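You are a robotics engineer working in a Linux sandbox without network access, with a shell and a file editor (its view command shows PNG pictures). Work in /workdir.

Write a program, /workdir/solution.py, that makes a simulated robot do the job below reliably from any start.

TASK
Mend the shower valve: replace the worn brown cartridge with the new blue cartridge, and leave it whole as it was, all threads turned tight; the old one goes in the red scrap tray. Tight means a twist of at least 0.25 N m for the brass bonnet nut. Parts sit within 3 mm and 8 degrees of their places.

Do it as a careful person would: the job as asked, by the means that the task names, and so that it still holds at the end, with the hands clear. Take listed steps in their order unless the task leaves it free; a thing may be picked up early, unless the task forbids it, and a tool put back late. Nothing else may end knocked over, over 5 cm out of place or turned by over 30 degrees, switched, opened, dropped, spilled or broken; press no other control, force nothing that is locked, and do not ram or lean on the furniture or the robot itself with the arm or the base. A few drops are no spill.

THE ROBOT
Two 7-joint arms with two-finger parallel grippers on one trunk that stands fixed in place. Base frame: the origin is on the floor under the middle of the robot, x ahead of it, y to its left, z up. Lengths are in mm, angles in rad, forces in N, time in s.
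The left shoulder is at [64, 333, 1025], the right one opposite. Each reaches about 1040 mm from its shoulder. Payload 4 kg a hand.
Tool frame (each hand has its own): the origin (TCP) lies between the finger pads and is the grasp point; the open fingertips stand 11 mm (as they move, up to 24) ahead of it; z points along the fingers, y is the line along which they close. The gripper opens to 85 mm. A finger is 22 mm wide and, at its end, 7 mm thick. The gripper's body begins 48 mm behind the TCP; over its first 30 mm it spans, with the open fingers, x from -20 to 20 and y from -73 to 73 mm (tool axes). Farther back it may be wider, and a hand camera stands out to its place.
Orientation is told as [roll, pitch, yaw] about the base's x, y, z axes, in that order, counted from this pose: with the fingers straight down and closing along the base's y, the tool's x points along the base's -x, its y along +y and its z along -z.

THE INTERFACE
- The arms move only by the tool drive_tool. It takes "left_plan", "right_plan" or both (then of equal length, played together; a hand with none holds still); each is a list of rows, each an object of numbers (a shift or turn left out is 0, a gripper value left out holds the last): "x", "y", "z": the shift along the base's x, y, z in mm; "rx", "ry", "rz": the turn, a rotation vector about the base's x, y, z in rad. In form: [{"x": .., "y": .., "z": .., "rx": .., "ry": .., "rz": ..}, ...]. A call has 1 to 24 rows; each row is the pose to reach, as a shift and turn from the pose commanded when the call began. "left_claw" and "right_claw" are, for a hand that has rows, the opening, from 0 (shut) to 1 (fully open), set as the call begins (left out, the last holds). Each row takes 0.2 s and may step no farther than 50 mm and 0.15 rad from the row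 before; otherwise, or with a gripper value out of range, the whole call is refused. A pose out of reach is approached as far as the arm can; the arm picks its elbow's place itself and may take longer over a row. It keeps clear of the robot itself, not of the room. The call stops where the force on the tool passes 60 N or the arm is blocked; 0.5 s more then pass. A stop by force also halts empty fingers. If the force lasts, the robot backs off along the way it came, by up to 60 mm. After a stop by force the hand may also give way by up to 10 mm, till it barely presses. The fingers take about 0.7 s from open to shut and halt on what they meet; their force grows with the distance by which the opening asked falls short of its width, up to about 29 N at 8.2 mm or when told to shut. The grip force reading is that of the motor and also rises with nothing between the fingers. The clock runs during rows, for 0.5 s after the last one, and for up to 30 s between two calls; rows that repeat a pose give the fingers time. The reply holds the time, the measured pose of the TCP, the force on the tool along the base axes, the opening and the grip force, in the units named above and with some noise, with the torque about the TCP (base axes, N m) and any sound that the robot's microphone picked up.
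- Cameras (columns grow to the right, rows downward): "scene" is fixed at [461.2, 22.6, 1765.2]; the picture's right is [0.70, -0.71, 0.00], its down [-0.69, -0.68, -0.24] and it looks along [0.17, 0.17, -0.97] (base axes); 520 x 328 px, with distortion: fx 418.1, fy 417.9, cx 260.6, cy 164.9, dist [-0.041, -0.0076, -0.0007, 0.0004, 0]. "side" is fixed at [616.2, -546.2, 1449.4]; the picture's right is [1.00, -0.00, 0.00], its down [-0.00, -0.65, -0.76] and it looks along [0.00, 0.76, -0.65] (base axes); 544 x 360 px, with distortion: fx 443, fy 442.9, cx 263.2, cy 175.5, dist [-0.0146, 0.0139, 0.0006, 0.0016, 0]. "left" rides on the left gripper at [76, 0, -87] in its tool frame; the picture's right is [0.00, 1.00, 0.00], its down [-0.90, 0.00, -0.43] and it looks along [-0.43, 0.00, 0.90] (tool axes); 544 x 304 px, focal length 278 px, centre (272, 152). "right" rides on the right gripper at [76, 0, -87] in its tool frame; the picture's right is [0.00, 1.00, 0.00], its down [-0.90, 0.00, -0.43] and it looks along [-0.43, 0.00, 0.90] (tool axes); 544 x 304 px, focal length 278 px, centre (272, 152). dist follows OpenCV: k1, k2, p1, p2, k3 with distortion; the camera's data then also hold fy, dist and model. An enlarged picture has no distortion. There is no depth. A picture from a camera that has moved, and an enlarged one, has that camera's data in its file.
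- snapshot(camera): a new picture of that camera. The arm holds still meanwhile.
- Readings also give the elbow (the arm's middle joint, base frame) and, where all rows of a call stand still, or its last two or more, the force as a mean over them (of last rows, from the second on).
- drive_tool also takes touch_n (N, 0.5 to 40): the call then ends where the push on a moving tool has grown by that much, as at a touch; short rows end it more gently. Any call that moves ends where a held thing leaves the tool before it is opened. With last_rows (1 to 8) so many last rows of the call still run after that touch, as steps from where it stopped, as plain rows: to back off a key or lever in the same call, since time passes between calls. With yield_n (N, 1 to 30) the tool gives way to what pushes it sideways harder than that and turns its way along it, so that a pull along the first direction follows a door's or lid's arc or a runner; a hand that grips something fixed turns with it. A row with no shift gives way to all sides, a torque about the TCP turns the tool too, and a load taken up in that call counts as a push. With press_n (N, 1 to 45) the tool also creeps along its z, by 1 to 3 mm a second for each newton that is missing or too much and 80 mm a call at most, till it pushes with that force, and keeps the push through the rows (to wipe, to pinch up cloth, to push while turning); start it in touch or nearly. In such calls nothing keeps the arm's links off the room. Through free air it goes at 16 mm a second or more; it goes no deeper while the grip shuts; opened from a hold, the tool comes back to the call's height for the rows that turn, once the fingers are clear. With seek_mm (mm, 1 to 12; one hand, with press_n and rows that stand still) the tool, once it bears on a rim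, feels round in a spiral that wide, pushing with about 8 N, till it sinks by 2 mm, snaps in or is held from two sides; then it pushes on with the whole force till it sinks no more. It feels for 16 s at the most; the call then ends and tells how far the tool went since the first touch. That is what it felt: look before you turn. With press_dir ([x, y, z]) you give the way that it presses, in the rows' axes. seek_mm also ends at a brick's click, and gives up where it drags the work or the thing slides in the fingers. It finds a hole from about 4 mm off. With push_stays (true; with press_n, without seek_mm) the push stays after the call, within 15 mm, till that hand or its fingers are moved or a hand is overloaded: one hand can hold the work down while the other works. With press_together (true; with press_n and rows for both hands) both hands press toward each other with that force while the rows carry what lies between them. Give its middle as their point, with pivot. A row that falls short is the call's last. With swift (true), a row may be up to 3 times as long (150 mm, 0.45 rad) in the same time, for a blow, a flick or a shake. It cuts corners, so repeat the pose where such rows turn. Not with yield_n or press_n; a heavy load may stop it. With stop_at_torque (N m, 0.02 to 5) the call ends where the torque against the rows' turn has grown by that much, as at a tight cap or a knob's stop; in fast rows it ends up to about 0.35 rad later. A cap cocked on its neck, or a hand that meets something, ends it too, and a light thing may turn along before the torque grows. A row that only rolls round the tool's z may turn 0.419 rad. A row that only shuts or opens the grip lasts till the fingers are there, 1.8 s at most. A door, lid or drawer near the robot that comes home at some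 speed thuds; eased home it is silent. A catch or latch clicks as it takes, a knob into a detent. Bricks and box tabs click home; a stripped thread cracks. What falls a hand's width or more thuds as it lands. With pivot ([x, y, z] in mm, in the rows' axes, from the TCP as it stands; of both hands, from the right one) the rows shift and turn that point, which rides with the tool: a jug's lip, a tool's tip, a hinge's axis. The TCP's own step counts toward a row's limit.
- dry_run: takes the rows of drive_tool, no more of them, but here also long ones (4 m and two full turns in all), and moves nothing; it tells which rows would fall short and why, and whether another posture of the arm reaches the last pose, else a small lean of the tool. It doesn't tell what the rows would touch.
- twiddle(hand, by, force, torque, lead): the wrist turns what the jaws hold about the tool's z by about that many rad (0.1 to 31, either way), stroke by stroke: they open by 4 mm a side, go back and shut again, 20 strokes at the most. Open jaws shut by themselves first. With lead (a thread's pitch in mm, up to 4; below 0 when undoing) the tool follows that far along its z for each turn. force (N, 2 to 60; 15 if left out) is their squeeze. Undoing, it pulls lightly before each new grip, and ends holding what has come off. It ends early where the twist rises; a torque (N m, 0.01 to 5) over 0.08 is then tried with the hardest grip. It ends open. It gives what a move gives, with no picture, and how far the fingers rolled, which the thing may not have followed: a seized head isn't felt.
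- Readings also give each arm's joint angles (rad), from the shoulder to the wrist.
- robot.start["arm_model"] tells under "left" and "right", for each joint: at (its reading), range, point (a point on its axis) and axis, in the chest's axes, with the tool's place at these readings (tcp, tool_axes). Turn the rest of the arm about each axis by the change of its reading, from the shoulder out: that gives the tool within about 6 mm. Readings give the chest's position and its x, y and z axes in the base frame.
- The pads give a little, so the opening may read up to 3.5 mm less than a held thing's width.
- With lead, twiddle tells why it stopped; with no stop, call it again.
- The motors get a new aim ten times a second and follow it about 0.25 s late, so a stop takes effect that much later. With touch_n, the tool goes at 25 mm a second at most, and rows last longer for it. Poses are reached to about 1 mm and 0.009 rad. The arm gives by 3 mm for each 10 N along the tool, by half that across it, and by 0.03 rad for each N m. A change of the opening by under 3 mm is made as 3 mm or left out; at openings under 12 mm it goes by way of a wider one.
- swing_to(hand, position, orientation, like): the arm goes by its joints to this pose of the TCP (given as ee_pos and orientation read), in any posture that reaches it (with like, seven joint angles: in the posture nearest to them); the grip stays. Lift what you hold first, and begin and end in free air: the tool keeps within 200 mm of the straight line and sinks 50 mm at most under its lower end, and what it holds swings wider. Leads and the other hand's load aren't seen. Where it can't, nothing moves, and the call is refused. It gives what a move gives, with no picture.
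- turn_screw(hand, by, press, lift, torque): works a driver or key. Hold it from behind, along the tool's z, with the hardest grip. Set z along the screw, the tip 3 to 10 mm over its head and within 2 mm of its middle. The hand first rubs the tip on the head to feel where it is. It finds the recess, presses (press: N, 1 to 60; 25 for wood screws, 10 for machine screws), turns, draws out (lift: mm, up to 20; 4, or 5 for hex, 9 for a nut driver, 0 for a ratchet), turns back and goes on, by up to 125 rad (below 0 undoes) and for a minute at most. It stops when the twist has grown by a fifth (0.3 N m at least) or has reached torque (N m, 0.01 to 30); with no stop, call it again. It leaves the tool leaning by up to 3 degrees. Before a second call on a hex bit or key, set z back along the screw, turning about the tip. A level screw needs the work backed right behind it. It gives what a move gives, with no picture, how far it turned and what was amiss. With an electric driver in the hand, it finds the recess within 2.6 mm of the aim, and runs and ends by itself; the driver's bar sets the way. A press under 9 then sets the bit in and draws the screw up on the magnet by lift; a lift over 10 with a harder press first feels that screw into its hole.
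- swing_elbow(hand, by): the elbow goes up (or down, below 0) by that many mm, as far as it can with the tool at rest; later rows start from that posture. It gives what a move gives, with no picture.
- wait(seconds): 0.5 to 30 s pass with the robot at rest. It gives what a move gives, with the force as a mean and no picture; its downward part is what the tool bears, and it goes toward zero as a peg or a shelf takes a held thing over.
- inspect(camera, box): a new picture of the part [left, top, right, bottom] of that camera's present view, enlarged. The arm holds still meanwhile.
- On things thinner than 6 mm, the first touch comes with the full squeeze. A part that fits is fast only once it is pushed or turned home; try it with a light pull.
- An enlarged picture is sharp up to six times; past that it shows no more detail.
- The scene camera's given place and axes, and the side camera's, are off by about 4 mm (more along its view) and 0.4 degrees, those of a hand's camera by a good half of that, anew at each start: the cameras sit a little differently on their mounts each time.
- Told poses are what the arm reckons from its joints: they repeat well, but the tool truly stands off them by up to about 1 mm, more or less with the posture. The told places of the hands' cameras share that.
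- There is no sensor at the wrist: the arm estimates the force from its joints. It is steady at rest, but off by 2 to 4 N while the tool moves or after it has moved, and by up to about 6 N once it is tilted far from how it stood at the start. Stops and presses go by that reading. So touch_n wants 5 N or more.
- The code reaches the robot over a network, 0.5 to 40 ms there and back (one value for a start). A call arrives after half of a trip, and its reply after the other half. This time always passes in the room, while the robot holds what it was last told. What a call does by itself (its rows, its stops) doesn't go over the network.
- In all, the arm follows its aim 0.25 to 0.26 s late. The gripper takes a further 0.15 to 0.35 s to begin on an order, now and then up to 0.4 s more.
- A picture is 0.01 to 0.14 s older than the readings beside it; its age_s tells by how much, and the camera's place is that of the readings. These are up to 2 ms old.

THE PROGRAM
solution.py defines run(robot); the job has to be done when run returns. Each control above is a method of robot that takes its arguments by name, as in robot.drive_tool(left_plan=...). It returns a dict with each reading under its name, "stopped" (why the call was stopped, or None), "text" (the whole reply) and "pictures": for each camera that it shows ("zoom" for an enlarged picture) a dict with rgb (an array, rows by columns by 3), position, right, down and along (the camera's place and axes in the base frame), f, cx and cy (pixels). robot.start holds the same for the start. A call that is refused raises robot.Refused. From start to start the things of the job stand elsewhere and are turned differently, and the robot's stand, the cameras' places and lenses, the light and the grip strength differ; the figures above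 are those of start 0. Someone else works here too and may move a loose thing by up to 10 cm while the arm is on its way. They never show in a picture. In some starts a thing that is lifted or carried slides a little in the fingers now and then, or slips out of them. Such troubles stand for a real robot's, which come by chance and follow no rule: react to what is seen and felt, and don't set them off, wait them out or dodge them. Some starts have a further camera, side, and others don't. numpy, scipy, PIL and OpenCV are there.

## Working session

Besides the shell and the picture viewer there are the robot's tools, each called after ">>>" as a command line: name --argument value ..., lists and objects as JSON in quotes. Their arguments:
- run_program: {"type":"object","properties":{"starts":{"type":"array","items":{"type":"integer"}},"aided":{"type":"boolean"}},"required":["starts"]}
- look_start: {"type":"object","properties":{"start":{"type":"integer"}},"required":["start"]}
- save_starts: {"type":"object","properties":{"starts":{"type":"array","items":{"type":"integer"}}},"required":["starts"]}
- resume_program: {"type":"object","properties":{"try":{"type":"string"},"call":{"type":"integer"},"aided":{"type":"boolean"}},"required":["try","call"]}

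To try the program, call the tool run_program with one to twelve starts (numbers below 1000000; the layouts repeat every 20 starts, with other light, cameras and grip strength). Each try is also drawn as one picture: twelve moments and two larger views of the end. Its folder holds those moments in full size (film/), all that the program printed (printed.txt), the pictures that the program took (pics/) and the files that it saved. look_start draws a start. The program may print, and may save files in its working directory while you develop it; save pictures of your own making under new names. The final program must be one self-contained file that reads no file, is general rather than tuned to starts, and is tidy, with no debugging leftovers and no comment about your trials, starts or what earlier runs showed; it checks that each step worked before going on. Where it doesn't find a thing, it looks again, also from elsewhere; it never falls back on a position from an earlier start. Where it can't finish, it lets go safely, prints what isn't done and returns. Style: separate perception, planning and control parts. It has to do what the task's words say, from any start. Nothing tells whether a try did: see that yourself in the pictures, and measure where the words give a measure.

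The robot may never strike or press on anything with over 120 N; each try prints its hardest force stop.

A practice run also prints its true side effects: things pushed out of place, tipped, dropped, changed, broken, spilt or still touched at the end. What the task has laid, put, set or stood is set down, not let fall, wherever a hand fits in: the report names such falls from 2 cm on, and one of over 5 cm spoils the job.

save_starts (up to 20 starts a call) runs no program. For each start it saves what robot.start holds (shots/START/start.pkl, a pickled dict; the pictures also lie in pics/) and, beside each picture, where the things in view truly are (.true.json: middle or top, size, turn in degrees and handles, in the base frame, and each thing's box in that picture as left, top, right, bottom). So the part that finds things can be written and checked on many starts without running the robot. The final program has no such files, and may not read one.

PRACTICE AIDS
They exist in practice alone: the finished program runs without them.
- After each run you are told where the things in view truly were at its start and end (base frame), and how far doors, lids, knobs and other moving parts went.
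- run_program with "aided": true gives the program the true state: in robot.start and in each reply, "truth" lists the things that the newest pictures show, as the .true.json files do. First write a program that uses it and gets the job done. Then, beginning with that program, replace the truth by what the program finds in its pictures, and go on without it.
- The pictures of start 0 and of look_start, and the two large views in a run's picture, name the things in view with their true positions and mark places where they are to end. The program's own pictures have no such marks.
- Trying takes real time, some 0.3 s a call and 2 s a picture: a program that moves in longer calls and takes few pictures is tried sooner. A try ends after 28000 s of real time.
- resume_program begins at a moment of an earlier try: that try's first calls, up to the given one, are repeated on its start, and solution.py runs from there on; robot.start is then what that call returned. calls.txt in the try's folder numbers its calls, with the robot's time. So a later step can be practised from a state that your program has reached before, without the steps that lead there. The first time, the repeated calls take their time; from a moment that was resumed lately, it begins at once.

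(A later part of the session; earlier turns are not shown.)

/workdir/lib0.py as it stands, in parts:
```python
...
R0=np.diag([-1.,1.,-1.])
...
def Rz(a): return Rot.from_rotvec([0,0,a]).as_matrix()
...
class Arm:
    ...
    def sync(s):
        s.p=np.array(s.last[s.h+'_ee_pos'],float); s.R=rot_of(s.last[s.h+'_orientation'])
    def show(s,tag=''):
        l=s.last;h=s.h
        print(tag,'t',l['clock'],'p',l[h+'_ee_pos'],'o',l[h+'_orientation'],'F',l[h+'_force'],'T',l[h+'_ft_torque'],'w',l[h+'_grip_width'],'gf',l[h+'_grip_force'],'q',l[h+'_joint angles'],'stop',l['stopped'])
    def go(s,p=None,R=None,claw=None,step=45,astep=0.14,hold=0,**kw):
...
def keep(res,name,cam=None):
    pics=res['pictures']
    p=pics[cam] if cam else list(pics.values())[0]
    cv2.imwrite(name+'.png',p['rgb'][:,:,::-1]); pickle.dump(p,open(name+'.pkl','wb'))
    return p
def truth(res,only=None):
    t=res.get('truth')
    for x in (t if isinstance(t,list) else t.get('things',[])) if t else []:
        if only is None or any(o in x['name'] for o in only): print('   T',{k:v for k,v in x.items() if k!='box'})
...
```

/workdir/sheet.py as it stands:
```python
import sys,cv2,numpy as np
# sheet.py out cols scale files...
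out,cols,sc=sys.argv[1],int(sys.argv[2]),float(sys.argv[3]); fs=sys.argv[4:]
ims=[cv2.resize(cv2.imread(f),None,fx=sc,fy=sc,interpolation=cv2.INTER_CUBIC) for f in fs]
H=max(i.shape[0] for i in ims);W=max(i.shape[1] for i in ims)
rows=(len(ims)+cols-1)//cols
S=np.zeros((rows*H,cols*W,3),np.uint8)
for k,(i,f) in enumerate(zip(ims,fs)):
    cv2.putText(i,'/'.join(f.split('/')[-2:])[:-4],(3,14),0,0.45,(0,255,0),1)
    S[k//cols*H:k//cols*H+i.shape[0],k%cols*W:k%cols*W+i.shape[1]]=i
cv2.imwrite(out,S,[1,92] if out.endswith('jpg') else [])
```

```bash
cd /workdir/runs/004_start0; cat printed.txt | cut -c1-330; python3 ../../sheet.py ../../tmp/s.jpg 3 1 b?.png; tail -1 calls.txt
```

```text
 t 2.9 p [560.7, 200.3, 1000.4] o [-0.002, 0.002, -1.569] F [0.1, -0.1, 2.4] T [-0.07, -0.03, 0.0] w 85.2 gf 0.0 q [0.63, 0.581, 0.668, 1.307, -0.353, 1.372, -1.545] stop None
[770, 185, 810] every row is in reach ['stopped', 'text', 'every row is in reach', 'truth', 'pictures']
[757, 282, 810] every row is in reach ['stopped', 'text', 'every row is in reach', 'truth', 'pictures']
[748, 127, 810] every row is in reach ['stopped', 'text', 'every row is in reach', 'truth', 'pictures']
[668, -122, 810] left hand would fall short: row 1 (row 1: joint 4 at its end (1 is at the shoulder); short by 38.0 mm and 0.0 rad; no clear posture reaches the last pose from here; it does with the tool turned by [-0.367, -0.367, 0.0] rad about the base axes) ['stopped', 'text', 'left hand would fall short', 'truth', 'pictures'
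[645, 110, 1000] every row is in reach ['stopped', 'text', 'every row is in reach', 'truth', 'pictures']
[400, 400, 760] every row is in reach ['stopped', 'text', 'every row is in reach', 'truth', 'pictures']
[330, 300, 760] every row is in reach ['stopped', 'text', 'every row is in reach', 'truth', 'pictures']
 t 5.9 p [645.2, 160.1, 939.4] o [0.002, 0.0, -3.14] F [-0.8, 0.6, 1.6] T [-0.15, -0.02, 0.05] w 85.2 gf 0.1 q [0.398, 0.805, 0.272, 0.998, -0.201, 1.361, -0.164] stop None
at t 6.8 p [645.1, 159.9, 882.5] o [0.004, 0.002, -3.14] F [-0.2, 0.2, 1.6] T [-0.15, -0.05, -0.11] w 51.2 gf 0.1 q [0.398, 0.85, 0.26, 1.096, -0.209, 1.218, -0.152] stop None
grip t 8.5 p [644.8, 159.4, 881.8] o [0.005, 0.002, -3.142] F [-1.3, -1.7, 1.9] T [-0.25, -0.11, -0.18] w 32.0 gf 28.9 q [0.398, 0.85, 0.258, 1.098, -0.211, 1.215, -0.152] stop None
   X ["left joints allow a turn about the tool's z of: [3.665, -3.142]"] ['stopped', 'text', "left joints allow a turn about the tool's z of", 'truth', 'pictures']
   T {'name': 'new blue cartridge', 'centre': [757.0, 282.0, 783.0], 'size': [25.0, 28.0, 86.0], 'yaw': -133.0, 'tilt': 0, 'foot_top_z': [740.0, 826.0]}
   T {'name': 'chrome sleeve', 'centre': [645.0, 160.0, 833.0], 'size': [56.0, 56.0, 46.0], 'yaw': -90.0, 'tilt': 0, 'foot_top_z': [810.0, 856.0]}
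   T {'name': 'round trim plate', 'centre': [645.0, 160.0, 824.0], 'size': [126.0, 126.0, 20.0], 'yaw': -90.0, 'tilt': 0, 'foot_top_z': [814.0, 834.0]}
   T {'name': 'lever handle', 'centre': [615.0, 160.0, 872.0], 'size': [32.0, 91.0, 30.0], 'yaw': -90.0, 'tilt': 2, 'foot_top_z': [856.0, 889.0]}
   T {'name': 'shower scrap', 'top': [584.0, -41.0, 744.0], 'size': [114.0, 94.0], 'yaw': -97.0}
   T {'name': 'red scrap tray', 'centre': [584.0, -41.0, 754.0], 'size': [120.0, 100.0, 28.0], 'yaw': -97.0, 'tilt': 0, 'foot_top_z': [740.0, 768.0]}
   T {'name': 'valve leaflet', 'centre': [973.0, 99.0, 873.0], 'size': [420.0, 193.0, 265.0], 'yaw': -75.0, 'tilt': 0, 'foot_top_z': [740.0, 1005.0]}
up t 9.6 p [644.9, 159.1, 882.5] o [0.005, 0.0, -3.142] F [1.0, -3.6, -1.4] T [-0.12, -0.12, -0.15] w 32.0 gf 29.1 q [0.398, 0.85, 0.258, 1.096, -0.211, 1.218, -0.152] stop None
   X ["left joints allow a turn about the tool's z of: [3.665, -3.142]"] ['stopped', 'text', "left joints allow a turn about the tool's z of", 'truth', 'pictures']
up t 10.7 p [644.9, 159.3, 885.9] o [0.003, -0.002, -3.141] F [-1.9, -2.8, -0.6] T [-0.1, -0.09, -0.14] w 32.0 gf 28.2 q [0.398, 0.848, 0.258, 1.089, -0.209, 1.229, -0.154] stop None
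   X ["left joints allow a turn about the tool's z of: [3.665, -3.142]"] ['stopped', 'text', "left joints allow a turn about the tool's z of", 'truth', 'pictures']
up t 11.8 p [644.8, 159.4, 889.2] o [0.003, 0.0, -3.141] F [-1.7, -1.8, -2.3] T [-0.21, -0.09, -0.11] w 32.0 gf 28.9 q [0.398, 0.845, 0.258, 1.084, -0.208, 1.237, -0.155] stop None
   X ["left joints allow a turn about the tool's z of: [3.665, -3.142]"] ['stopped', 'text', "left joints allow a turn about the tool's z of", 'truth', 'pictures']
up t 12.9 p [645.1, 159.3, 892.9] o [0.003, 0.0, -3.141] F [-0.6, -1.7, -2.4] T [-0.17, 0.04, -0.22] w 32.0 gf 28.9 q [0.398, 0.841, 0.258, 1.08, -0.208, 1.244, -0.155] stop None
   X ["left joints allow a turn about the tool's z of: [3.665, -3.142]"] ['stopped', 'text', "left joints allow a turn about the tool's z of", 'truth', 'pictures']
up t 14.0 p [645.0, 159.2, 896.8] o [0.003, 0.0, -3.141] F [-1.6, -1.5, -2.3] T [-0.14, -0.1, -0.23] w 32.0 gf 28.6 q [0.396, 0.838, 0.258, 1.073, -0.206, 1.253, -0.157] stop None
   X ["left joints allow a turn about the tool's z of: [3.665, -3.142]"] ['stopped', 'text', "left joints allow a turn about the tool's z of", 'truth', 'pictures']
up t 15.1 p [644.9, 159.5, 898.4] o [0.005, 0.002, -3.141] F [0.1, -3.0, -3.0] T [-0.1, 0.05, -0.19] w 32.0 gf 29.1 q [0.396, 0.834, 0.258, 1.073, -0.206, 1.255, -0.155] stop None
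   X ["left joints allow a turn about the tool's z of: [3.665, -3.142]"] ['stopped', 'text', "left joints allow a turn about the tool's z of", 'truth', 'pictures']
up t 16.2 p [645.1, 160.8, 902.7] o [0.002, 0.002, -3.14] F [0.3, -1.2, -1.5] T [0.07, -0.02, -0.11] w 32.0 gf 28.7 q [0.396, 0.831, 0.26, 1.066, -0.202, 1.265, -0.159] stop None
   X ["left joints allow a turn about the tool's z of: [3.665, -3.142]"] ['stopped', 'text', "left joints allow a turn about the tool's z of", 'truth', 'pictures']
up t 17.3 p [644.9, 160.6, 905.4] o [0.003, 0.002, -3.142] F [0.5, -0.5, -1.6] T [-0.06, 0.11, -0.2] w 32.0 gf 28.6 q [0.396, 0.827, 0.26, 1.063, -0.202, 1.272, -0.157] stop None
   X ["left joints allow a turn about the tool's z of: [3.665, -3.142]"] ['stopped', 'text', "left joints allow a turn about the tool's z of", 'truth', 'pictures']
 t 18.0 p [644.8, 160.4, 929.7] o [0.002, 0.0, -3.14] F [-0.1, 1.0, 1.0] T [-0.23, 0.0, -0.11] w 32.0 gf 29.1 q [0.394, 0.81, 0.262, 1.019, -0.197, 1.335, -0.166] stop None
   T {'name': 'new blue cartridge', 'centre': [757.0, 282.0, 783.0], 'size': [25.0, 28.0, 86.0], 'yaw': -133.0, 'tilt': 0, 'foot_top_z': [740.0, 826.0]}
   T {'name': 'chrome sleeve', 'centre': [645.0, 160.0, 833.0], 'size': [56.0, 56.0, 46.0], 'yaw': -90.0, 'tilt': 0, 'foot_top_z': [810.0, 856.0]}
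   T {'name': 'round trim plate', 'centre': [645.0, 160.0, 824.0], 'size': [126.0, 126.0, 20.0], 'yaw': -90.0, 'tilt': 0, 'foot_top_z': [814.0, 834.0]}
   T {'name': 'lever handle', 'centre': [615.0, 161.0, 920.0], 'size': [32.0, 91.0, 30.0], 'yaw': -90.0, 'tilt': 2, 'foot_top_z': [904.0, 937.0]}
   T {'name': 'brass bonnet nut', 'centre': [645.0, 160.0, 832.0], 'size': [41.0, 41.0, 28.0], 'yaw': -90.0, 'tilt': 0, 'foot_top_z': [818.0, 846.0]}
   T {'name': 'worn brown cartridge', 'centre': [643.0, 160.0, 837.0], 'size': [25.0, 28.0, 86.0], 'yaw': -90.0, 'tilt': 0, 'foot_top_z': [794.0, 880.0]}
   T {'name': 'shower scrap', 'top': [584.0, -41.0, 744.0], 'size': [114.0, 94.0], 'yaw': -97.0}
   T {'name': 'red scrap tray', 'centre': [584.0, -41.0, 754.0], 'size': [120.0, 100.0, 28.0], 'yaw': -97.0, 'tilt': 0, 'foot_top_z': [740.0, 768.0]}
   T {'name': 'valve leaflet', 'centre': [973.0, 99.0, 873.0], 'size': [420.0, 193.0, 265.0], 'yaw': -75.0, 'tilt': 0, 'foot_top_z': [740.0, 1005.0]}
 t 20.6 p [559.4, 300.3, 779.2] o [0.003, 0.002, -3.14] F [0.2, 0.0, 0.2] T [-0.02, 0.07, -0.06] w 32.0 gf 28.8 q [0.197, 0.777, 0.227, 1.662, -0.243, 0.73, 0.147] stop None
down t 22.2 p [560.2, 300.4, 763.8] o [0.003, 0.002, -3.14] F [1.0, 0.1, 2.3] T [-0.21, 0.16, -0.01] w 32.0 gf 28.5 q [0.19, 0.806, 0.216, 1.665, -0.248, 0.696, 0.152] stop stopped in row 1 (left hand): the force on the tool changed by as much as was asked; the commanded pose now lies on the row's line, as far along as the tool 
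   X ["left joints allow a turn about the tool's z of: [4.014, -3.84]", "stopped in row 1 (left hand): the force on the tool changed by as much as was asked; the commanded pose now lies on the row's line, as far along as the tool got"] ['stopped', 'text', "left joints allow a turn about the tool's z of", 'stopped in row 1 (left 
 t 24.1 p [560.2, 300.4, 763.9] o [0.003, 0.002, -3.14] F [1.1, 0.0, 2.3] T [-0.19, 0.15, -0.01] w 60.0 gf 0.0 q [0.19, 0.806, 0.216, 1.665, -0.248, 0.696, 0.152] stop None
   T {'name': 'new blue cartridge', 'centre': [757.0, 282.0, 783.0], 'size': [25.0, 28.0, 86.0], 'yaw': -133.0, 'tilt': 0, 'foot_top_z': [740.0, 826.0]}
   T {'name': 'chrome sleeve', 'centre': [645.0, 160.0, 833.0], 'size': [56.0, 56.0, 46.0], 'yaw': -90.0, 'tilt': 0, 'foot_top_z': [810.0, 856.0]}
   T {'name': 'round trim plate', 'centre': [645.0, 160.0, 824.0], 'size': [126.0, 126.0, 20.0], 'yaw': -90.0, 'tilt': 0, 'foot_top_z': [814.0, 834.0]}
   T {'name': 'lever handle', 'centre': [531.0, 302.0, 755.0], 'size': [32.0, 91.0, 30.0], 'yaw': -90.0, 'tilt': 0, 'foot_top_z': [740.0, 770.0]}
   T {'name': 'shower scrap', 'top': [584.0, -41.0, 744.0], 'size': [114.0, 94.0], 'yaw': -97.0}
   T {'name': 'red scrap tray', 'centre': [584.0, -41.0, 754.0], 'size': [120.0, 100.0, 28.0], 'yaw': -97.0, 'tilt': 0, 'foot_top_z': [740.0, 768.0]}
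   T {'name': 'new blue cartridge', 'centre': [757.0, 282.0, 783.0], 'size': [25.0, 28.0, 86.0], 'yaw': -133.0, 'tilt': 0, 'foot_top_z': [740.0, 826.0]}
   T {'name': 'chrome sleeve', 'centre': [645.0, 160.0, 833.0], 'size': [56.0, 56.0, 46.0], 'yaw': -90.0, 'tilt': 0, 'foot_top_z': [810.0, 856.0]}
   T {'name': 'round trim plate', 'centre': [645.0, 160.0, 824.0], 'size': [126.0, 126.0, 20.0], 'yaw': -90.0, 'tilt': 0, 'foot_top_z': [814.0, 834.0]}
   T {'name': 'lever handle', 'centre': [531.0, 302.0, 755.0], 'size': [32.0, 91.0, 30.0], 'yaw': -90.0, 'tilt': 0, 'foot_top_z': [740.0, 770.0]}
   T {'name': 'brass bonnet nut', 'centre': [645.0, 160.0, 832.0], 'size': [41.0, 41.0, 28.0], 'yaw': -90.0, 'tilt': 0, 'foot_top_z': [818.0, 846.0]}
   T {'name': 'worn brown cartridge', 'centre': [643.0, 160.0, 837.0], 'size': [25.0, 28.0, 86.0], 'yaw': -90.0, 'tilt': 0, 'foot_top_z': [794.0, 880.0]}
   T {'name': 'shower scrap', 'top': [584.0, -41.0, 744.0], 'size': [114.0, 94.0], 'yaw': -97.0}
   T {'name': 'red scrap tray', 'centre': [584.0, -41.0, 754.0], 'size': [120.0, 100.0, 28.0], 'yaw': -97.0, 'tilt': 0, 'foot_top_z': [740.0, 768.0]}
   T {'name': 'valve leaflet', 'centre': [973.0, 99.0, 873.0], 'size': [420.0, 193.0, 265.0], 'yaw': -75.0, 'tilt': 0, 'foot_top_z': [740.0, 1005.0]}
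 t 30.0 p [644.7, 159.5, 838.3] o [-0.005, 0.0, -1.571] F [0.1, -0.1, 1.9] T [-0.01, -0.07, -0.08] w 85.2 gf 0.0 q [0.548, 0.944, 0.586, 1.148, -0.506, 1.192, -1.541] stop None
grip t 31.9 p [645.3, 159.2, 841.0] o [0.0, -0.004, -1.571] F [0.4, -0.8, 5.6] T [-0.03, 0.03, 0.04] w 55.6 gf 28.8 q [0.548, 0.937, 0.588, 1.154, -0.506, 1.187, -1.539] stop None
   X ["left joints allow a turn about the tool's z of: [5.411, -1.571]"] ['stopped', 'text', "left joints allow a turn about the tool's z of", 'truth', 'pictures']
   T {'name': 'new blue cartridge', 'centre': [757.0, 282.0, 783.0], 'size': [25.0, 28.0, 86.0], 'yaw': -133.0, 'tilt': 0, 'foot_top_z': [740.0, 826.0]}
   T {'name': 'chrome sleeve', 'centre': [645.0, 160.0, 833.0], 'size': [56.0, 56.0, 46.0], 'yaw': -90.0, 'tilt': 0, 'foot_top_z': [810.0, 856.0]}
   T {'name': 'round trim plate', 'centre': [646.0, 160.0, 824.0], 'size': [126.0, 126.0, 20.0], 'yaw': -90.0, 'tilt': 0, 'foot_top_z': [814.0, 834.0]}
   T {'name': 'lever handle', 'centre': [531.0, 302.0, 755.0], 'size': [32.0, 91.0, 30.0], 'yaw': -90.0, 'tilt': 0, 'foot_top_z': [740.0, 770.0]}
   T {'name': 'brass bonnet nut', 'centre': [645.0, 160.0, 832.0], 'size': [41.0, 41.0, 28.0], 'yaw': -90.0, 'tilt': 0, 'foot_top_z': [818.0, 846.0]}
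   T {'name': 'worn brown cartridge', 'centre': [643.0, 160.0, 837.0], 'size': [25.0, 28.0, 86.0], 'yaw': -90.0, 'tilt': 0, 'foot_top_z': [794.0, 880.0]}
   T {'name': 'shower scrap', 'top': [584.0, -41.0, 744.0], 'size': [114.0, 94.0], 'yaw': -97.0}
   T {'name': 'red scrap tray', 'centre': [584.0, -41.0, 754.0], 'size': [120.0, 100.0, 28.0], 'yaw': -97.0, 'tilt': 0, 'foot_top_z': [740.0, 768.0]}
   T {'name': 'valve leaflet', 'centre': [973.0, 99.0, 873.0], 'size': [420.0, 193.0, 265.0], 'yaw': -75.0, 'tilt': 0, 'foot_top_z': [740.0, 1005.0]}
up t 33.0 p [644.3, 160.0, 841.1] o [0.0, -0.002, -1.571] F [-0.5, 0.0, 1.5] T [-0.05, -0.01, -0.08] w 55.6 gf 28.4 q [0.548, 0.935, 0.588, 1.157, -0.504, 1.187, -1.539] stop None
   X ["left joints allow a turn about the tool's z of: [5.411, -1.571]"] ['stopped', 'text', "left joints allow a turn about the tool's z of", 'truth', 'pictures']
up t 34.1 p [644.5, 159.9, 843.3] o [0.0, -0.004, -1.571] F [0.7, -0.8, -0.2] T [0.06, 0.15, -0.08] w 55.6 gf 28.8 q [0.548, 0.934, 0.588, 1.155, -0.504, 1.19, -1.539] stop None
   X ["left joints allow a turn about the tool's z of: [5.411, -1.571]"] ['stopped', 'text', "left joints allow a turn about the tool's z of", 'truth', 'pictures']
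up t 35.2 p [644.6, 159.7, 847.5] o [0.002, -0.004, -1.571] F [0.7, 0.1, -0.7] T [0.0, 0.07, -0.1] w 55.6 gf 28.6 q [0.548, 0.929, 0.59, 1.15, -0.501, 1.197, -1.543] stop None
   X ["left joints allow a turn about the tool's z of: [5.411, -1.571]"] ['stopped', 'text', "left joints allow a turn about the tool's z of", 'truth', 'pictures']
up t 36.3 p [644.6, 159.8, 850.3] o [0.002, -0.004, -1.571] F [0.0, -0.2, -0.7] T [-0.1, 0.16, -0.22] w 55.6 gf 28.9 q [0.55, 0.925, 0.59, 1.148, -0.499, 1.204, -1.545] stop None
   X ["left joints allow a turn about the tool's z of: [5.411, -1.571]"] ['stopped', 'text', "left joints allow a turn about the tool's z of", 'truth', 'pictures']
up t 37.4 p [644.2, 159.8, 853.0] o [0.0, -0.004, -1.571] F [0.2, 0.2, 0.2] T [-0.05, 0.02, -0.05] w 55.6 gf 29.1 q [0.55, 0.922, 0.592, 1.147, -0.497, 1.21, -1.545] stop None
   X ["left joints allow a turn about the tool's z of: [5.411, -1.571]"] ['stopped', 'text', "left joints allow a turn about the tool's z of", 'truth', 'pictures']
up t 38.5 p [645.0, 159.3, 855.8] o [0.002, -0.004, -1.571] F [-0.9, -0.6, -1.3] T [0.0, -0.21, -0.13] w 55.6 gf 29.2 q [0.55, 0.92, 0.592, 1.14, -0.496, 1.216, -1.548] stop None
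   X ["left joints allow a turn about the tool's z of: [5.411, -1.571]"] ['stopped', 'text', "left joints allow a turn about the tool's z of", 'truth', 'pictures']
up t 39.6 p [644.6, 159.8, 859.0] o [0.0, -0.002, -1.571] F [0.5, 1.5, -0.5] T [-0.27, 0.18, -0.16] w 55.6 gf 28.4 q [0.55, 0.915, 0.593, 1.138, -0.494, 1.222, -1.548] stop None
   X ["left joints allow a turn about the tool's z of: [5.411, -1.571]"] ['stopped', 'text', "left joints allow a turn about the tool's z of", 'truth', 'pictures']
up t 40.7 p [644.9, 159.9, 862.7] o [0.002, -0.004, -1.571] F [-0.2, 0.4, -0.3] T [-0.12, 0.02, -0.11] w 55.6 gf 28.0 q [0.548, 0.911, 0.595, 1.133, -0.492, 1.23, -1.55] stop None
   X ["left joints allow a turn about the tool's z of: [5.236, -1.571]"] ['stopped', 'text', "left joints allow a turn about the tool's z of", 'truth', 'pictures']
 t 41.6 p [644.2, 159.6, 920.2] o [0.0, -0.002, -1.571] F [0.1, 0.4, -2.0] T [-0.02, 0.07, 0.06] w 55.6 gf 28.5 q [0.543, 0.857, 0.609, 1.045, -0.459, 1.363, -1.583] stop None
   T {'name': 'new blue cartridge', 'centre': [757.0, 282.0, 783.0], 'size': [25.0, 28.0, 86.0], 'yaw': -133.0, 'tilt': 0, 'foot_top_z': [740.0, 826.0]}
   T {'name': 'chrome sleeve', 'centre': [645.0, 160.0, 833.0], 'size': [56.0, 56.0, 46.0], 'yaw': -90.0, 'tilt': 0, 'foot_top_z': [810.0, 856.0]}
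   T {'name': 'round trim plate', 'centre': [645.0, 160.0, 903.0], 'size': [126.0, 126.0, 20.0], 'yaw': -90.0, 'tilt': 0, 'foot_top_z': [893.0, 913.0]}
   T {'name': 'lever handle', 'centre': [531.0, 302.0, 755.0], 'size': [32.0, 91.0, 30.0], 'yaw': -90.0, 'tilt': 0, 'foot_top_z': [740.0, 770.0]}
   T {'name': 'worn brown cartridge', 'centre': [643.0, 160.0, 837.0], 'size': [25.0, 28.0, 86.0], 'yaw': -90.0, 'tilt': 0, 'foot_top_z': [794.0, 880.0]}
   T {'name': 'shower scrap', 'top': [584.0, -41.0, 744.0], 'size': [114.0, 94.0], 'yaw': -97.0}
   T {'name': 'red scrap tray', 'centre': [584.0, -41.0, 754.0], 'size': [120.0, 100.0, 28.0], 'yaw': -97.0, 'tilt': 0, 'foot_top_z': [740.0, 768.0]}
   T {'name': 'valve leaflet', 'centre': [973.0, 99.0, 873.0], 'size': [420.0, 193.0, 265.0], 'yaw': -75.0, 'tilt': 0, 'foot_top_z': [740.0, 1005.0]}
46 41.6 s inspect
```

View /workdir/tmp/s.jpg

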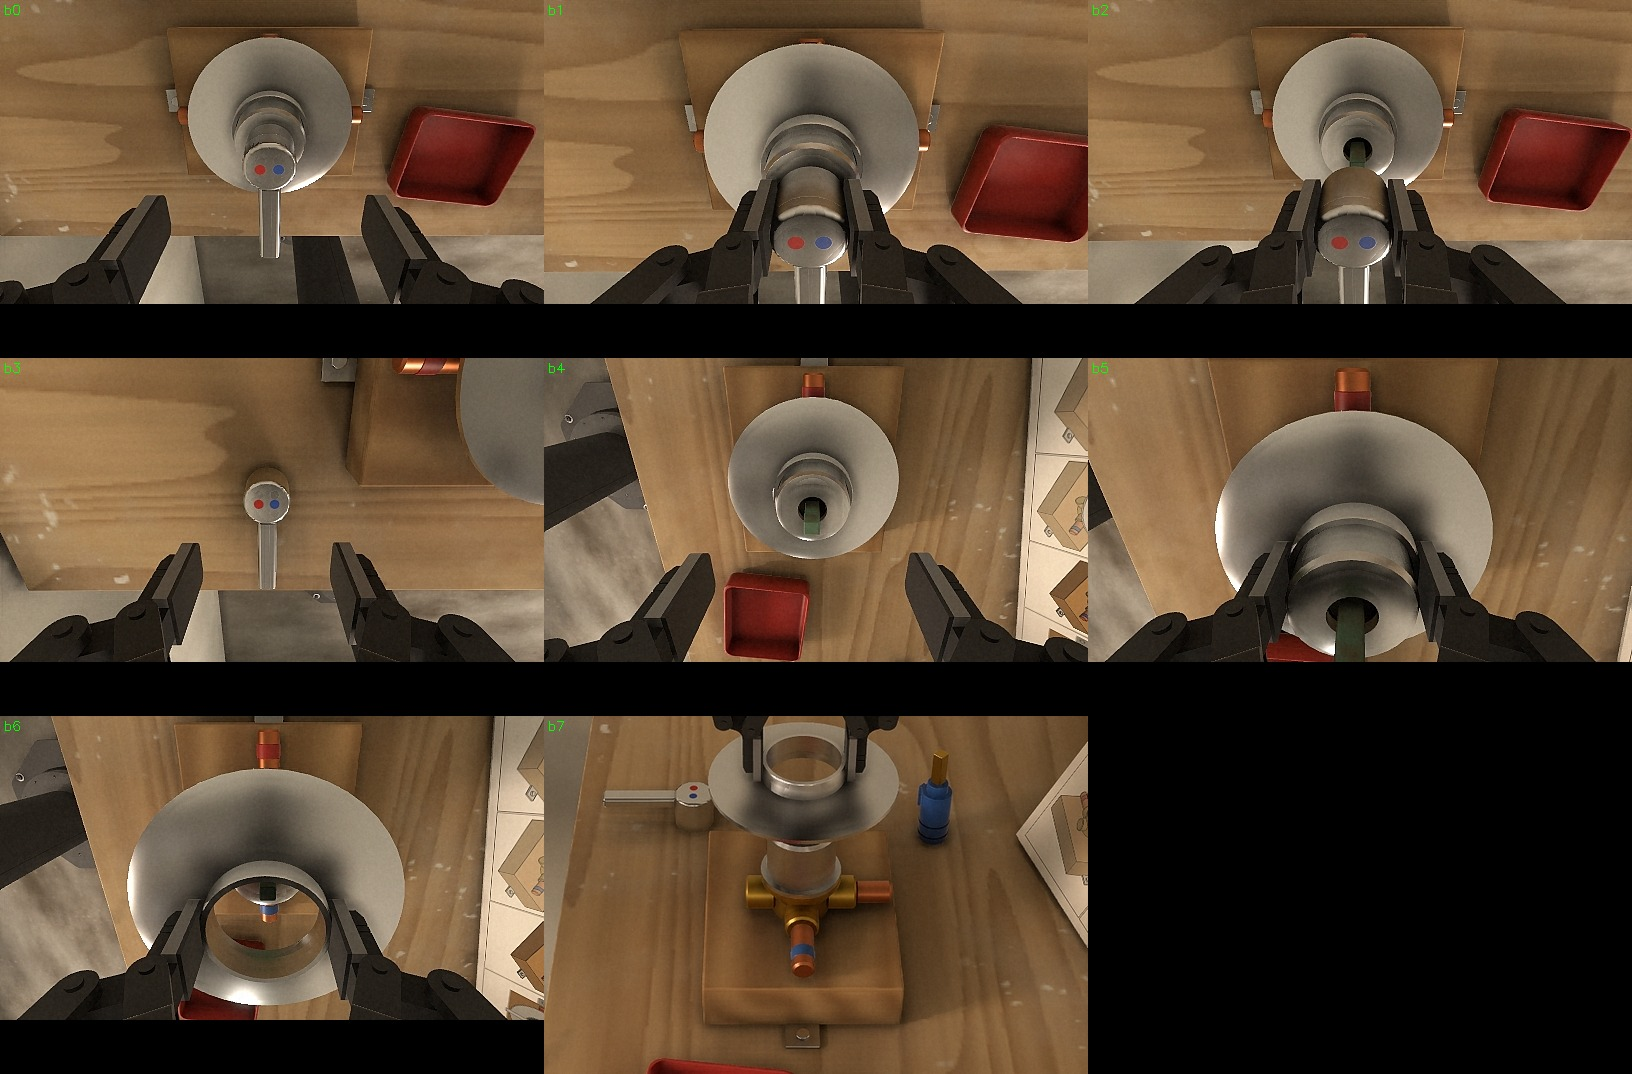

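```bash
cd /workdir; python3 - <<'EOF'
s=open('lib0.py').read()
s=s.replace("""print(tag,'t',l['clock'],'p',l[h+'_ee_pos'],'o',l[h+'_orientation'],'F',l[h+'_force'],'T',l[h+'_ft_torque'],'w',l[h+'_grip_width'],'gf',l[h+'_grip_force'],'q',l[h+'_joint angles'],'stop',l['stopped'])""",
"""log(tag,l['clock'],l[h+'_ee_pos'],l[h+'_orientation'],'F',l[h+'_force'],'Tz',l[h+'_ft_torque'][2],'w',l[h+'_grip_width'],l[h+'_grip_force'],(l['stopped'] or '')[:90])""")
s=s[:s.index('def truth')]
s+='''
def log(*a):
    with open('log.txt','a') as f: print(*a,file=f)
def truth(res,*only):
    t=res.get('truth')
    for x in (t if isinstance(t,list) else t.get('things',[])) if t else []:
        if any(o in x['name'] for o in only): log('   T',x['name'],x.get('centre'),x.get('yaw'),x.get('tilt'),x.get('foot_top_z'))
def extra(res):
    log('   X',[l for l in res['text'].split('\\n') if not l.startswith(('left_','right_','chest','clock','left joints'))])
def orbit(robot,L,c,name,z=60,zoom=(182,40,362,140),yaws=(-np.pi/2,)):
    for i,y in enumerate(yaws):
        L.go([c[0],c[1],c[2]+z],Rz(y)@R0)
        r=robot.snapshot(camera='left'); keep(r,f'{name}{i}')
        p=r['pictures']['left']; d=np.array(c)-p['position']
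        u=p['cx']+p['f']*d@p['right']/(d@p['along']); v=p['cy']+p['f']*d@p['down']/(d@p['along'])
        keep(robot.inspect(camera='left',box=[int(u-80),int(max(v-55,0)),int(u+80),int(max(v-55,0)+110)]),f'{name}{i}z')
    return r
'''
open('lib0.py','w').write(s)
EOF
cat lib0.py > solution.py; cat >> solution.py <<'EOF'
def run(robot):
    L=Arm(robot,'left'); L.last=robot.wait(seconds=0.5); L.sync()
    Y=Rz(-np.pi/2)@R0
    L.go([645,160,930],Y); L.go([640,400,930]); L.go([640,400,780]); L.go([640,400,755],touch_n=6); L.show('plate down'); L.go(claw=0.9,hold=3)
    L.go([640,400,860]); r=orbit(robot,L,[640,400,750],'c0',z=110); truth(r,'plate')
    L.go([640,400,930]); L.go([645,160,930]); orbit(robot,L,[645,160,840],'c1',z=85)
    L.go([645,160,852]); L.go(claw=0,hold=3); L.show('grip sleeve')
    for i in range(3):
        r=L.go(L.p+[0,0,4],step=2,hold=1); L.show('up')
    L.go([645,160,940]); r=robot.snapshot(camera='left');keep(r,'c2'); truth(r,'sleeve')
    L.go([740,380,940]); L.go([750,380,800]); L.go([750,380,770],touch_n=6); L.show('sleeve down'); L.go(claw=0.9,hold=3)
    r=orbit(robot,L,[750,380,763],'c3',z=100); truth(r,'sleeve')
    L.go([750,380,930]); L.go([645,160,930]); orbit(robot,L,[645,160,835],'c4',z=70,yaws=(-np.pi/2,-np.pi))
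    L.go([645,160,846],claw=0.65); L.go(claw=0,hold=3); L.show('grip nut')
    for i in range(4):
        r=L.last=robot.twiddle(hand='left',by=-6.28,lead=-1.5,force=30); L.show('tw'); extra(r)
        r2=robot.snapshot(camera='left');keep(r2,f'c5{i}'); truth(r2,'nut')
        if r['left_grip_force']>5: break
EOF
```

```text
(no output)
```

>>> resume_program --try "runs/004_start0" --call 46 --aided true

```text
start 0: the program ran to its end; ended at 250 s after 47 calls; force stops 0; side effects: none; picture: runs/005_start0/film.png
truly, at the start (base frame, mm): new blue cartridge middle [757.0, 282.0, 783.0], turned -133.0 degrees; chrome sleeve middle [645.0, 160.0, 833.0], turned -90.0 degrees; round trim plate middle [645.0, 160.0, 824.0], turned -90.0 degrees; lever handle middle [615.0, 160.0, 872.0], turned -90.0 degrees; shower scrap top [584.0, -41.0, 744.0], turned -97.0 degrees; red scrap tray middle [584.0, -41.0, 754.0], turned -97.0 degrees
truly, at the end (base frame, mm): new blue cartridge middle [757.0, 282.0, 783.0], turned -133.0 degrees; chrome sleeve middle [749.0, 380.0, 763.0], turned -90.0 degrees; round trim plate middle [640.0, 401.0, 750.0], turned -90.0 degrees; lever handle middle [531.0, 302.0, 755.0], turned -90.0 degrees; brass bonnet nut middle [645.0, 160.0, 838.0], turned -90.0 degrees; worn brown cartridge middle [643.0, 160.0, 837.0], turned -90.0 degrees; shower scrap top [584.0, -41.0, 744.0], turned -97.0 degrees; red scrap tray middle [584.0, -41.0, 754.0], turned -97.0 degrees; valve leaflet middle [973.0, 99.0, 873.0], turned -75.0 degrees
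```

```bash
cd /workdir/runs/005*; cat log.txt | cut -c1-600; python3 ../../sheet.py ../../tmp/s.jpg 3 1 c*z.png c2.png c5*.png; tail -1 calls.txt
```

```text
plate down 48.0 [640.8, 400.2, 767.1] [0.0, 0.002, -1.571] F [-0.4, 0.6, 2.3] Tz 0.08 w 55.6 28.7 stopped in row 1 (left hand): the force on the tool changed by as much as was asked; the c
   T round trim plate [640.0, 401.0, 750.0] -90.0 0 [740.0, 760.0]
grip sleeve 57.9 [644.1, 159.9, 851.5] [-0.002, 0.002, -1.571] F [0.5, 0.7, 2.0] Tz -0.02 w 47.9 28.8 
up 59.0 [643.8, 160.0, 855.2] [-0.002, 0.002, -1.571] F [0.7, 0.8, -0.9] Tz -0.11 w 47.9 28.7 
up 60.1 [644.4, 159.5, 859.8] [-0.004, 0.002, -1.571] F [-1.1, 0.1, 0.5] Tz -0.1 w 47.9 28.4 
up 61.2 [644.2, 159.4, 864.2] [-0.004, 0.002, -1.571] F [0.1, 0.1, 0.8] Tz -0.25 w 47.9 28.8 
   T chrome sleeve [644.0, 159.0, 921.0] -90.0 0 [898.0, 944.0]
sleeve down 66.6 [748.8, 379.8, 786.0] [-0.002, 0.001, -1.571] F [-0.5, 0.6, 3.8] Tz -0.12 w 47.9 28.6 stopped in row 1 (left hand): the force on the tool changed by as much as was asked; the c
   T chrome sleeve [749.0, 380.0, 763.0] -90.0 0 [740.0, 786.0]
grip nut 78.7 [645.0, 159.0, 845.8] [-0.002, -0.002, -3.14] F [-1.6, -0.3, 2.0] Tz -0.08 w 40.5 28.5 
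tw 120.8 [644.9, 158.7, 847.3] [-0.007, -0.023, 3.129] F [-0.2, 0.6, 1.5] Tz -0.14 w 60.9 0.0 
   X ['fingers rolled: -6.283', 'strokes: 4']
   T brass bonnet nut [645.0, 160.0, 833.0] -91.0 0 [819.0, 847.0]
tw 163.8 [645.4, 158.8, 848.5] [-0.01, -0.024, 3.128] F [-0.6, 0.3, 0.9] Tz 0.01 w 61.2 0.1 
   X ['fingers rolled: -6.283', 'strokes: 4']
   T brass bonnet nut [645.0, 160.0, 835.0] -91.0 0 [821.0, 849.0]
tw 206.4 [645.6, 158.6, 850.5] [-0.018, -0.03, 3.124] F [-0.2, 0.4, 2.2] Tz 0.05 w 61.2 0.1 
   X ['fingers rolled: -6.283', 'strokes: 4']
   T brass bonnet nut [645.0, 160.0, 836.0] -91.0 0 [822.0, 850.0]
tw 249.9 [645.1, 158.7, 852.7] [-0.009, -0.031, 3.126] F [0.3, 0.1, 2.1] Tz -0.12 w 60.9 0.0 
   X ['fingers rolled: -6.283', 'strokes: 4']
   T brass bonnet nut [645.0, 160.0, 838.0] -90.0 0 [824.0, 852.0]
93 249.9 s snapshot
```

View /workdir/tmp/s.jpg

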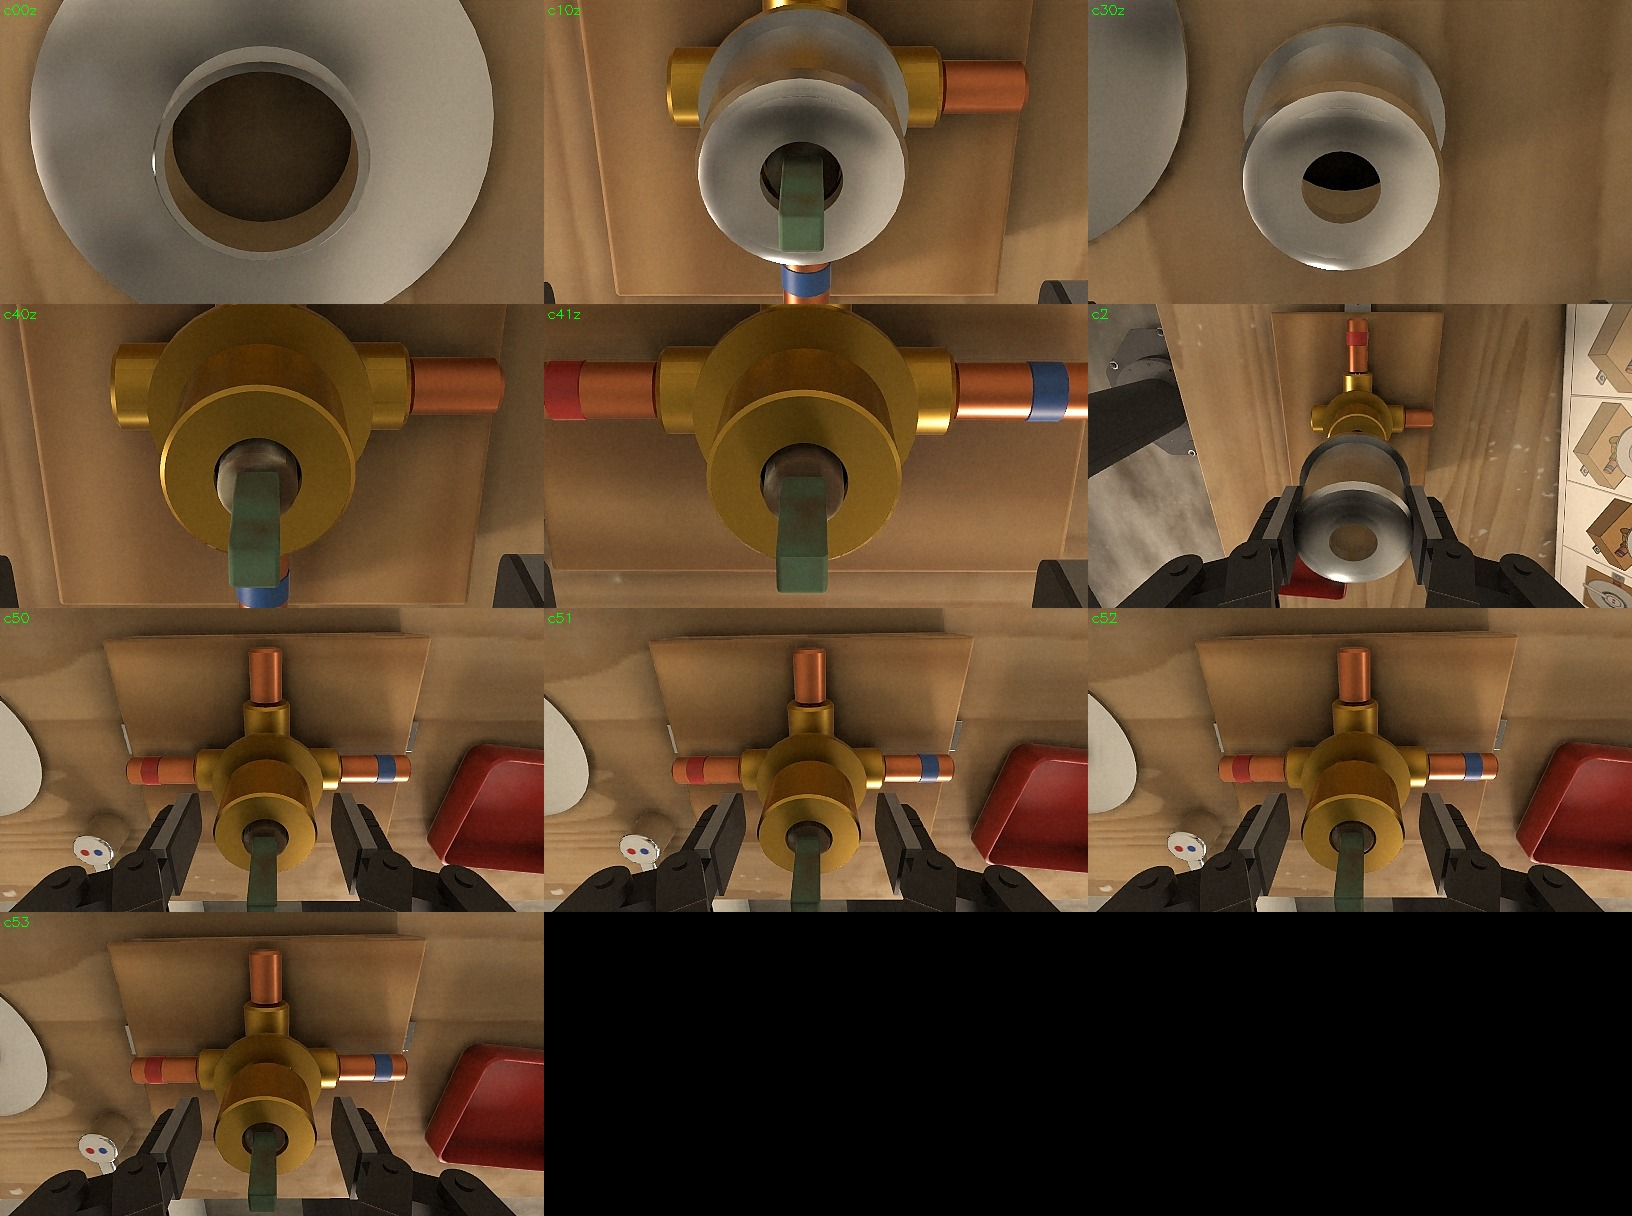

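```bash
cd /workdir; cat lib0.py > solution.py; cat >> solution.py <<'EOF'
def run(robot):
    L=Arm(robot,'left'); L.last=robot.wait(seconds=0.5); L.sync()
    Y=Rz(-np.pi)@R0
    L.go([645,160,852],Y)
    for i in range(4):
        r=L.last=robot.twiddle(hand='left',by=-6.28,lead=-1.5,force=30); L.show('tw'); extra(r)
        r2=robot.snapshot(camera='left');keep(r2,f'd0{i}'); truth(r2,'nut')
        if r['left_grip_force']>5: break
    else: return
    L.sync()
    for i in range(3):
        r=L.go(L.p+[0,0,4],step=2,hold=1); L.show('up')
    L.go([645,160,930]); r=robot.snapshot(camera='left');keep(r,'d1'); truth(r,'nut')
    L.go([650,290,930],Y); L.go([650,290,785]); L.go([650,290,755],touch_n=6); L.show('nut down'); L.go(claw=0.8,hold=3)
    r=orbit(robot,L,[650,290,760],'d2',z=90,yaws=(-np.pi,)); truth(r,'nut')
    L.go([650,290,930]); L.go([645,160,930]); orbit(robot,L,[645,160,840],'d3',z=70,yaws=(-0.3,-np.pi/2,-np.pi))
    L.go([645,160,876],claw=0.4); L.go(claw=0,hold=3); L.show('grip old')
    for i in range(10):
        r=L.go(L.p+[0,0,3],step=1.5,hold=1); L.show('up')
    L.go([645,160,950]); r=robot.snapshot(camera='left');keep(r,'d4'); truth(r,'worn')
    L.go([584,-41,950]);L.go([584,-41,840]);L.go([584,-41,815],touch_n=6); L.show('old down'); L.go(claw=0.5,hold=3)
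    L.go([584,-41,930]); r=robot.snapshot(camera='left');keep(r,'d5'); truth(r,'worn')
    L.go([645,160,930],claw=1); orbit(robot,L,[645,160,820],'d6',z=50,yaws=(-np.pi,-np.pi/2,-0.3))
EOF
```

```text
(no output)
```

>>> resume_program --try "runs/005_start0" --call 93 --aided true

```text
start 0: the program ran to its end; ended at 320 s after 57 calls; force stops 0; side effects: none; picture: runs/006_start0/film.png
truly, at the start (base frame, mm): new blue cartridge middle [757.0, 282.0, 783.0], turned -133.0 degrees; chrome sleeve middle [645.0, 160.0, 833.0], turned -90.0 degrees; round trim plate middle [645.0, 160.0, 824.0], turned -90.0 degrees; lever handle middle [615.0, 160.0, 872.0], turned -90.0 degrees; shower scrap top [584.0, -41.0, 744.0], turned -97.0 degrees; red scrap tray middle [584.0, -41.0, 754.0], turned -97.0 degrees
truly, at the end (base frame, mm): new blue cartridge middle [757.0, 282.0, 783.0], turned -133.0 degrees; chrome sleeve middle [749.0, 380.0, 763.0], turned -90.0 degrees; round trim plate middle [640.0, 401.0, 750.0], turned -90.0 degrees; lever handle middle [531.0, 302.0, 755.0], turned -90.0 degrees; brass bonnet nut middle [650.0, 293.0, 754.0], turned -89.0 degrees; worn brown cartridge middle [583.0, -41.0, 787.0], turned -90.0 degrees; shower scrap top [584.0, -41.0, 744.0], turned -97.0 degrees; red scrap tray middle [584.0, -41.0, 754.0], turned -97.0 degrees; valve leaflet middle [973.0, 99.0, 873.0], turned -75.0 degrees
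```

```bash
cd /workdir/runs/006*; cat log.txt | cut -c1-600; python3 ../../sheet.py ../../tmp/s.jpg 3 1 d*z.png d1.png d4.png d5.png; tail -1 calls.txt
```

```text
tw 260.1 [644.5, 159.0, 857.6] [0.0, -0.004, -0.353] F [0.1, -0.5, -0.9] Tz -0.18 w 40.5 28.9 it has come off its thread and is still held
   X ['fingers rolled: -2.793', 'strokes: 2', 'stopped: it has come off its thread and is still held']
   T brass bonnet nut [645.0, 160.0, 843.0] 70.0 0 [829.0, 857.0]
up 261.2 [644.4, 158.9, 861.5] [0.0, -0.004, -0.353] F [0.0, 0.4, -1.2] Tz -0.14 w 40.5 29.1 
up 262.3 [644.5, 159.1, 865.7] [0.0, -0.004, -0.353] F [0.1, 0.1, -0.3] Tz -0.1 w 40.5 28.2 
up 263.4 [644.2, 159.2, 869.4] [0.0, -0.004, -0.353] F [-0.1, 1.1, -1.1] Tz -0.05 w 40.5 28.9 
   T brass bonnet nut [645.0, 162.0, 915.0] 70.0 0 [901.0, 930.0]
nut down 271.8 [650.4, 291.4, 769.2] [0.002, 0.002, -3.135] F [0.4, 2.4, 2.9] Tz 0.05 w 40.5 28.4 stopped in row 1 (left hand): the force on the tool changed by as much as was asked; the c
   T brass bonnet nut [650.0, 293.0, 754.0] -89.0 0 [740.0, 768.0]
grip old 289.9 [644.4, 158.6, 876.2] [-0.004, 0.002, 3.136] F [0.7, 0.5, 1.9] Tz -0.12 w 8.8 28.7 
up 291.0 [644.4, 158.6, 876.2] [-0.004, 0.002, 3.136] F [1.3, 0.1, -3.8] Tz -0.12 w 8.8 28.8 
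up 292.1 [644.5, 158.7, 876.3] [-0.004, 0.002, 3.136] F [1.7, 0.0, -11.8] Tz -0.11 w 8.8 29.1 
up 293.2 [644.4, 158.7, 878.1] [-0.004, 0.0, 3.136] F [0.7, 0.3, -12.4] Tz -0.09 w 8.8 28.4 
up 294.3 [644.1, 158.8, 886.7] [-0.004, 0.0, 3.136] F [0.5, 0.1, -11.8] Tz -0.16 w 8.8 28.6 
up 296.2 [644.1, 158.9, 890.2] [-0.004, 0.0, 3.136] F [0.5, -0.4, -13.2] Tz -0.2 w 8.8 28.8 
up 297.3 [644.3, 158.9, 896.2] [-0.004, 0.0, 3.136] F [-0.2, -0.6, -9.6] Tz -0.22 w 8.8 29.0 
up 298.4 [644.3, 159.0, 898.4] [-0.004, 0.0, 3.136] F [-0.8, -0.1, -10.5] Tz -0.14 w 8.8 29.0 
up 299.5 [644.8, 158.4, 905.4] [-0.004, 0.002, 3.136] F [-0.6, -0.6, 0.8] Tz -0.01 w 8.8 28.6 
up 300.6 [644.8, 158.3, 908.5] [-0.004, 0.002, 3.136] F [-0.2, 0.0, 0.2] Tz -0.19 w 8.8 28.2 
up 301.7 [644.5, 158.2, 910.9] [-0.004, 0.002, 3.136] F [0.7, 1.3, -0.7] Tz -0.1 w 8.8 28.7 
   T worn brown cartridge [643.0, 160.0, 911.0] -90.0 0 [868.0, 954.0]
old down 307.5 [584.4, -42.0, 826.4] [-0.004, 0.0, 3.137] F [0.3, -0.7, 2.7] Tz -0.08 w 8.8 28.6 stopped in row 1 (left hand): the force on the tool changed by as much as was asked; the c
   T worn brown cartridge [583.0, -41.0, 787.0] -90.0 0 [744.0, 830.0]
150 319.6 s inspect
```

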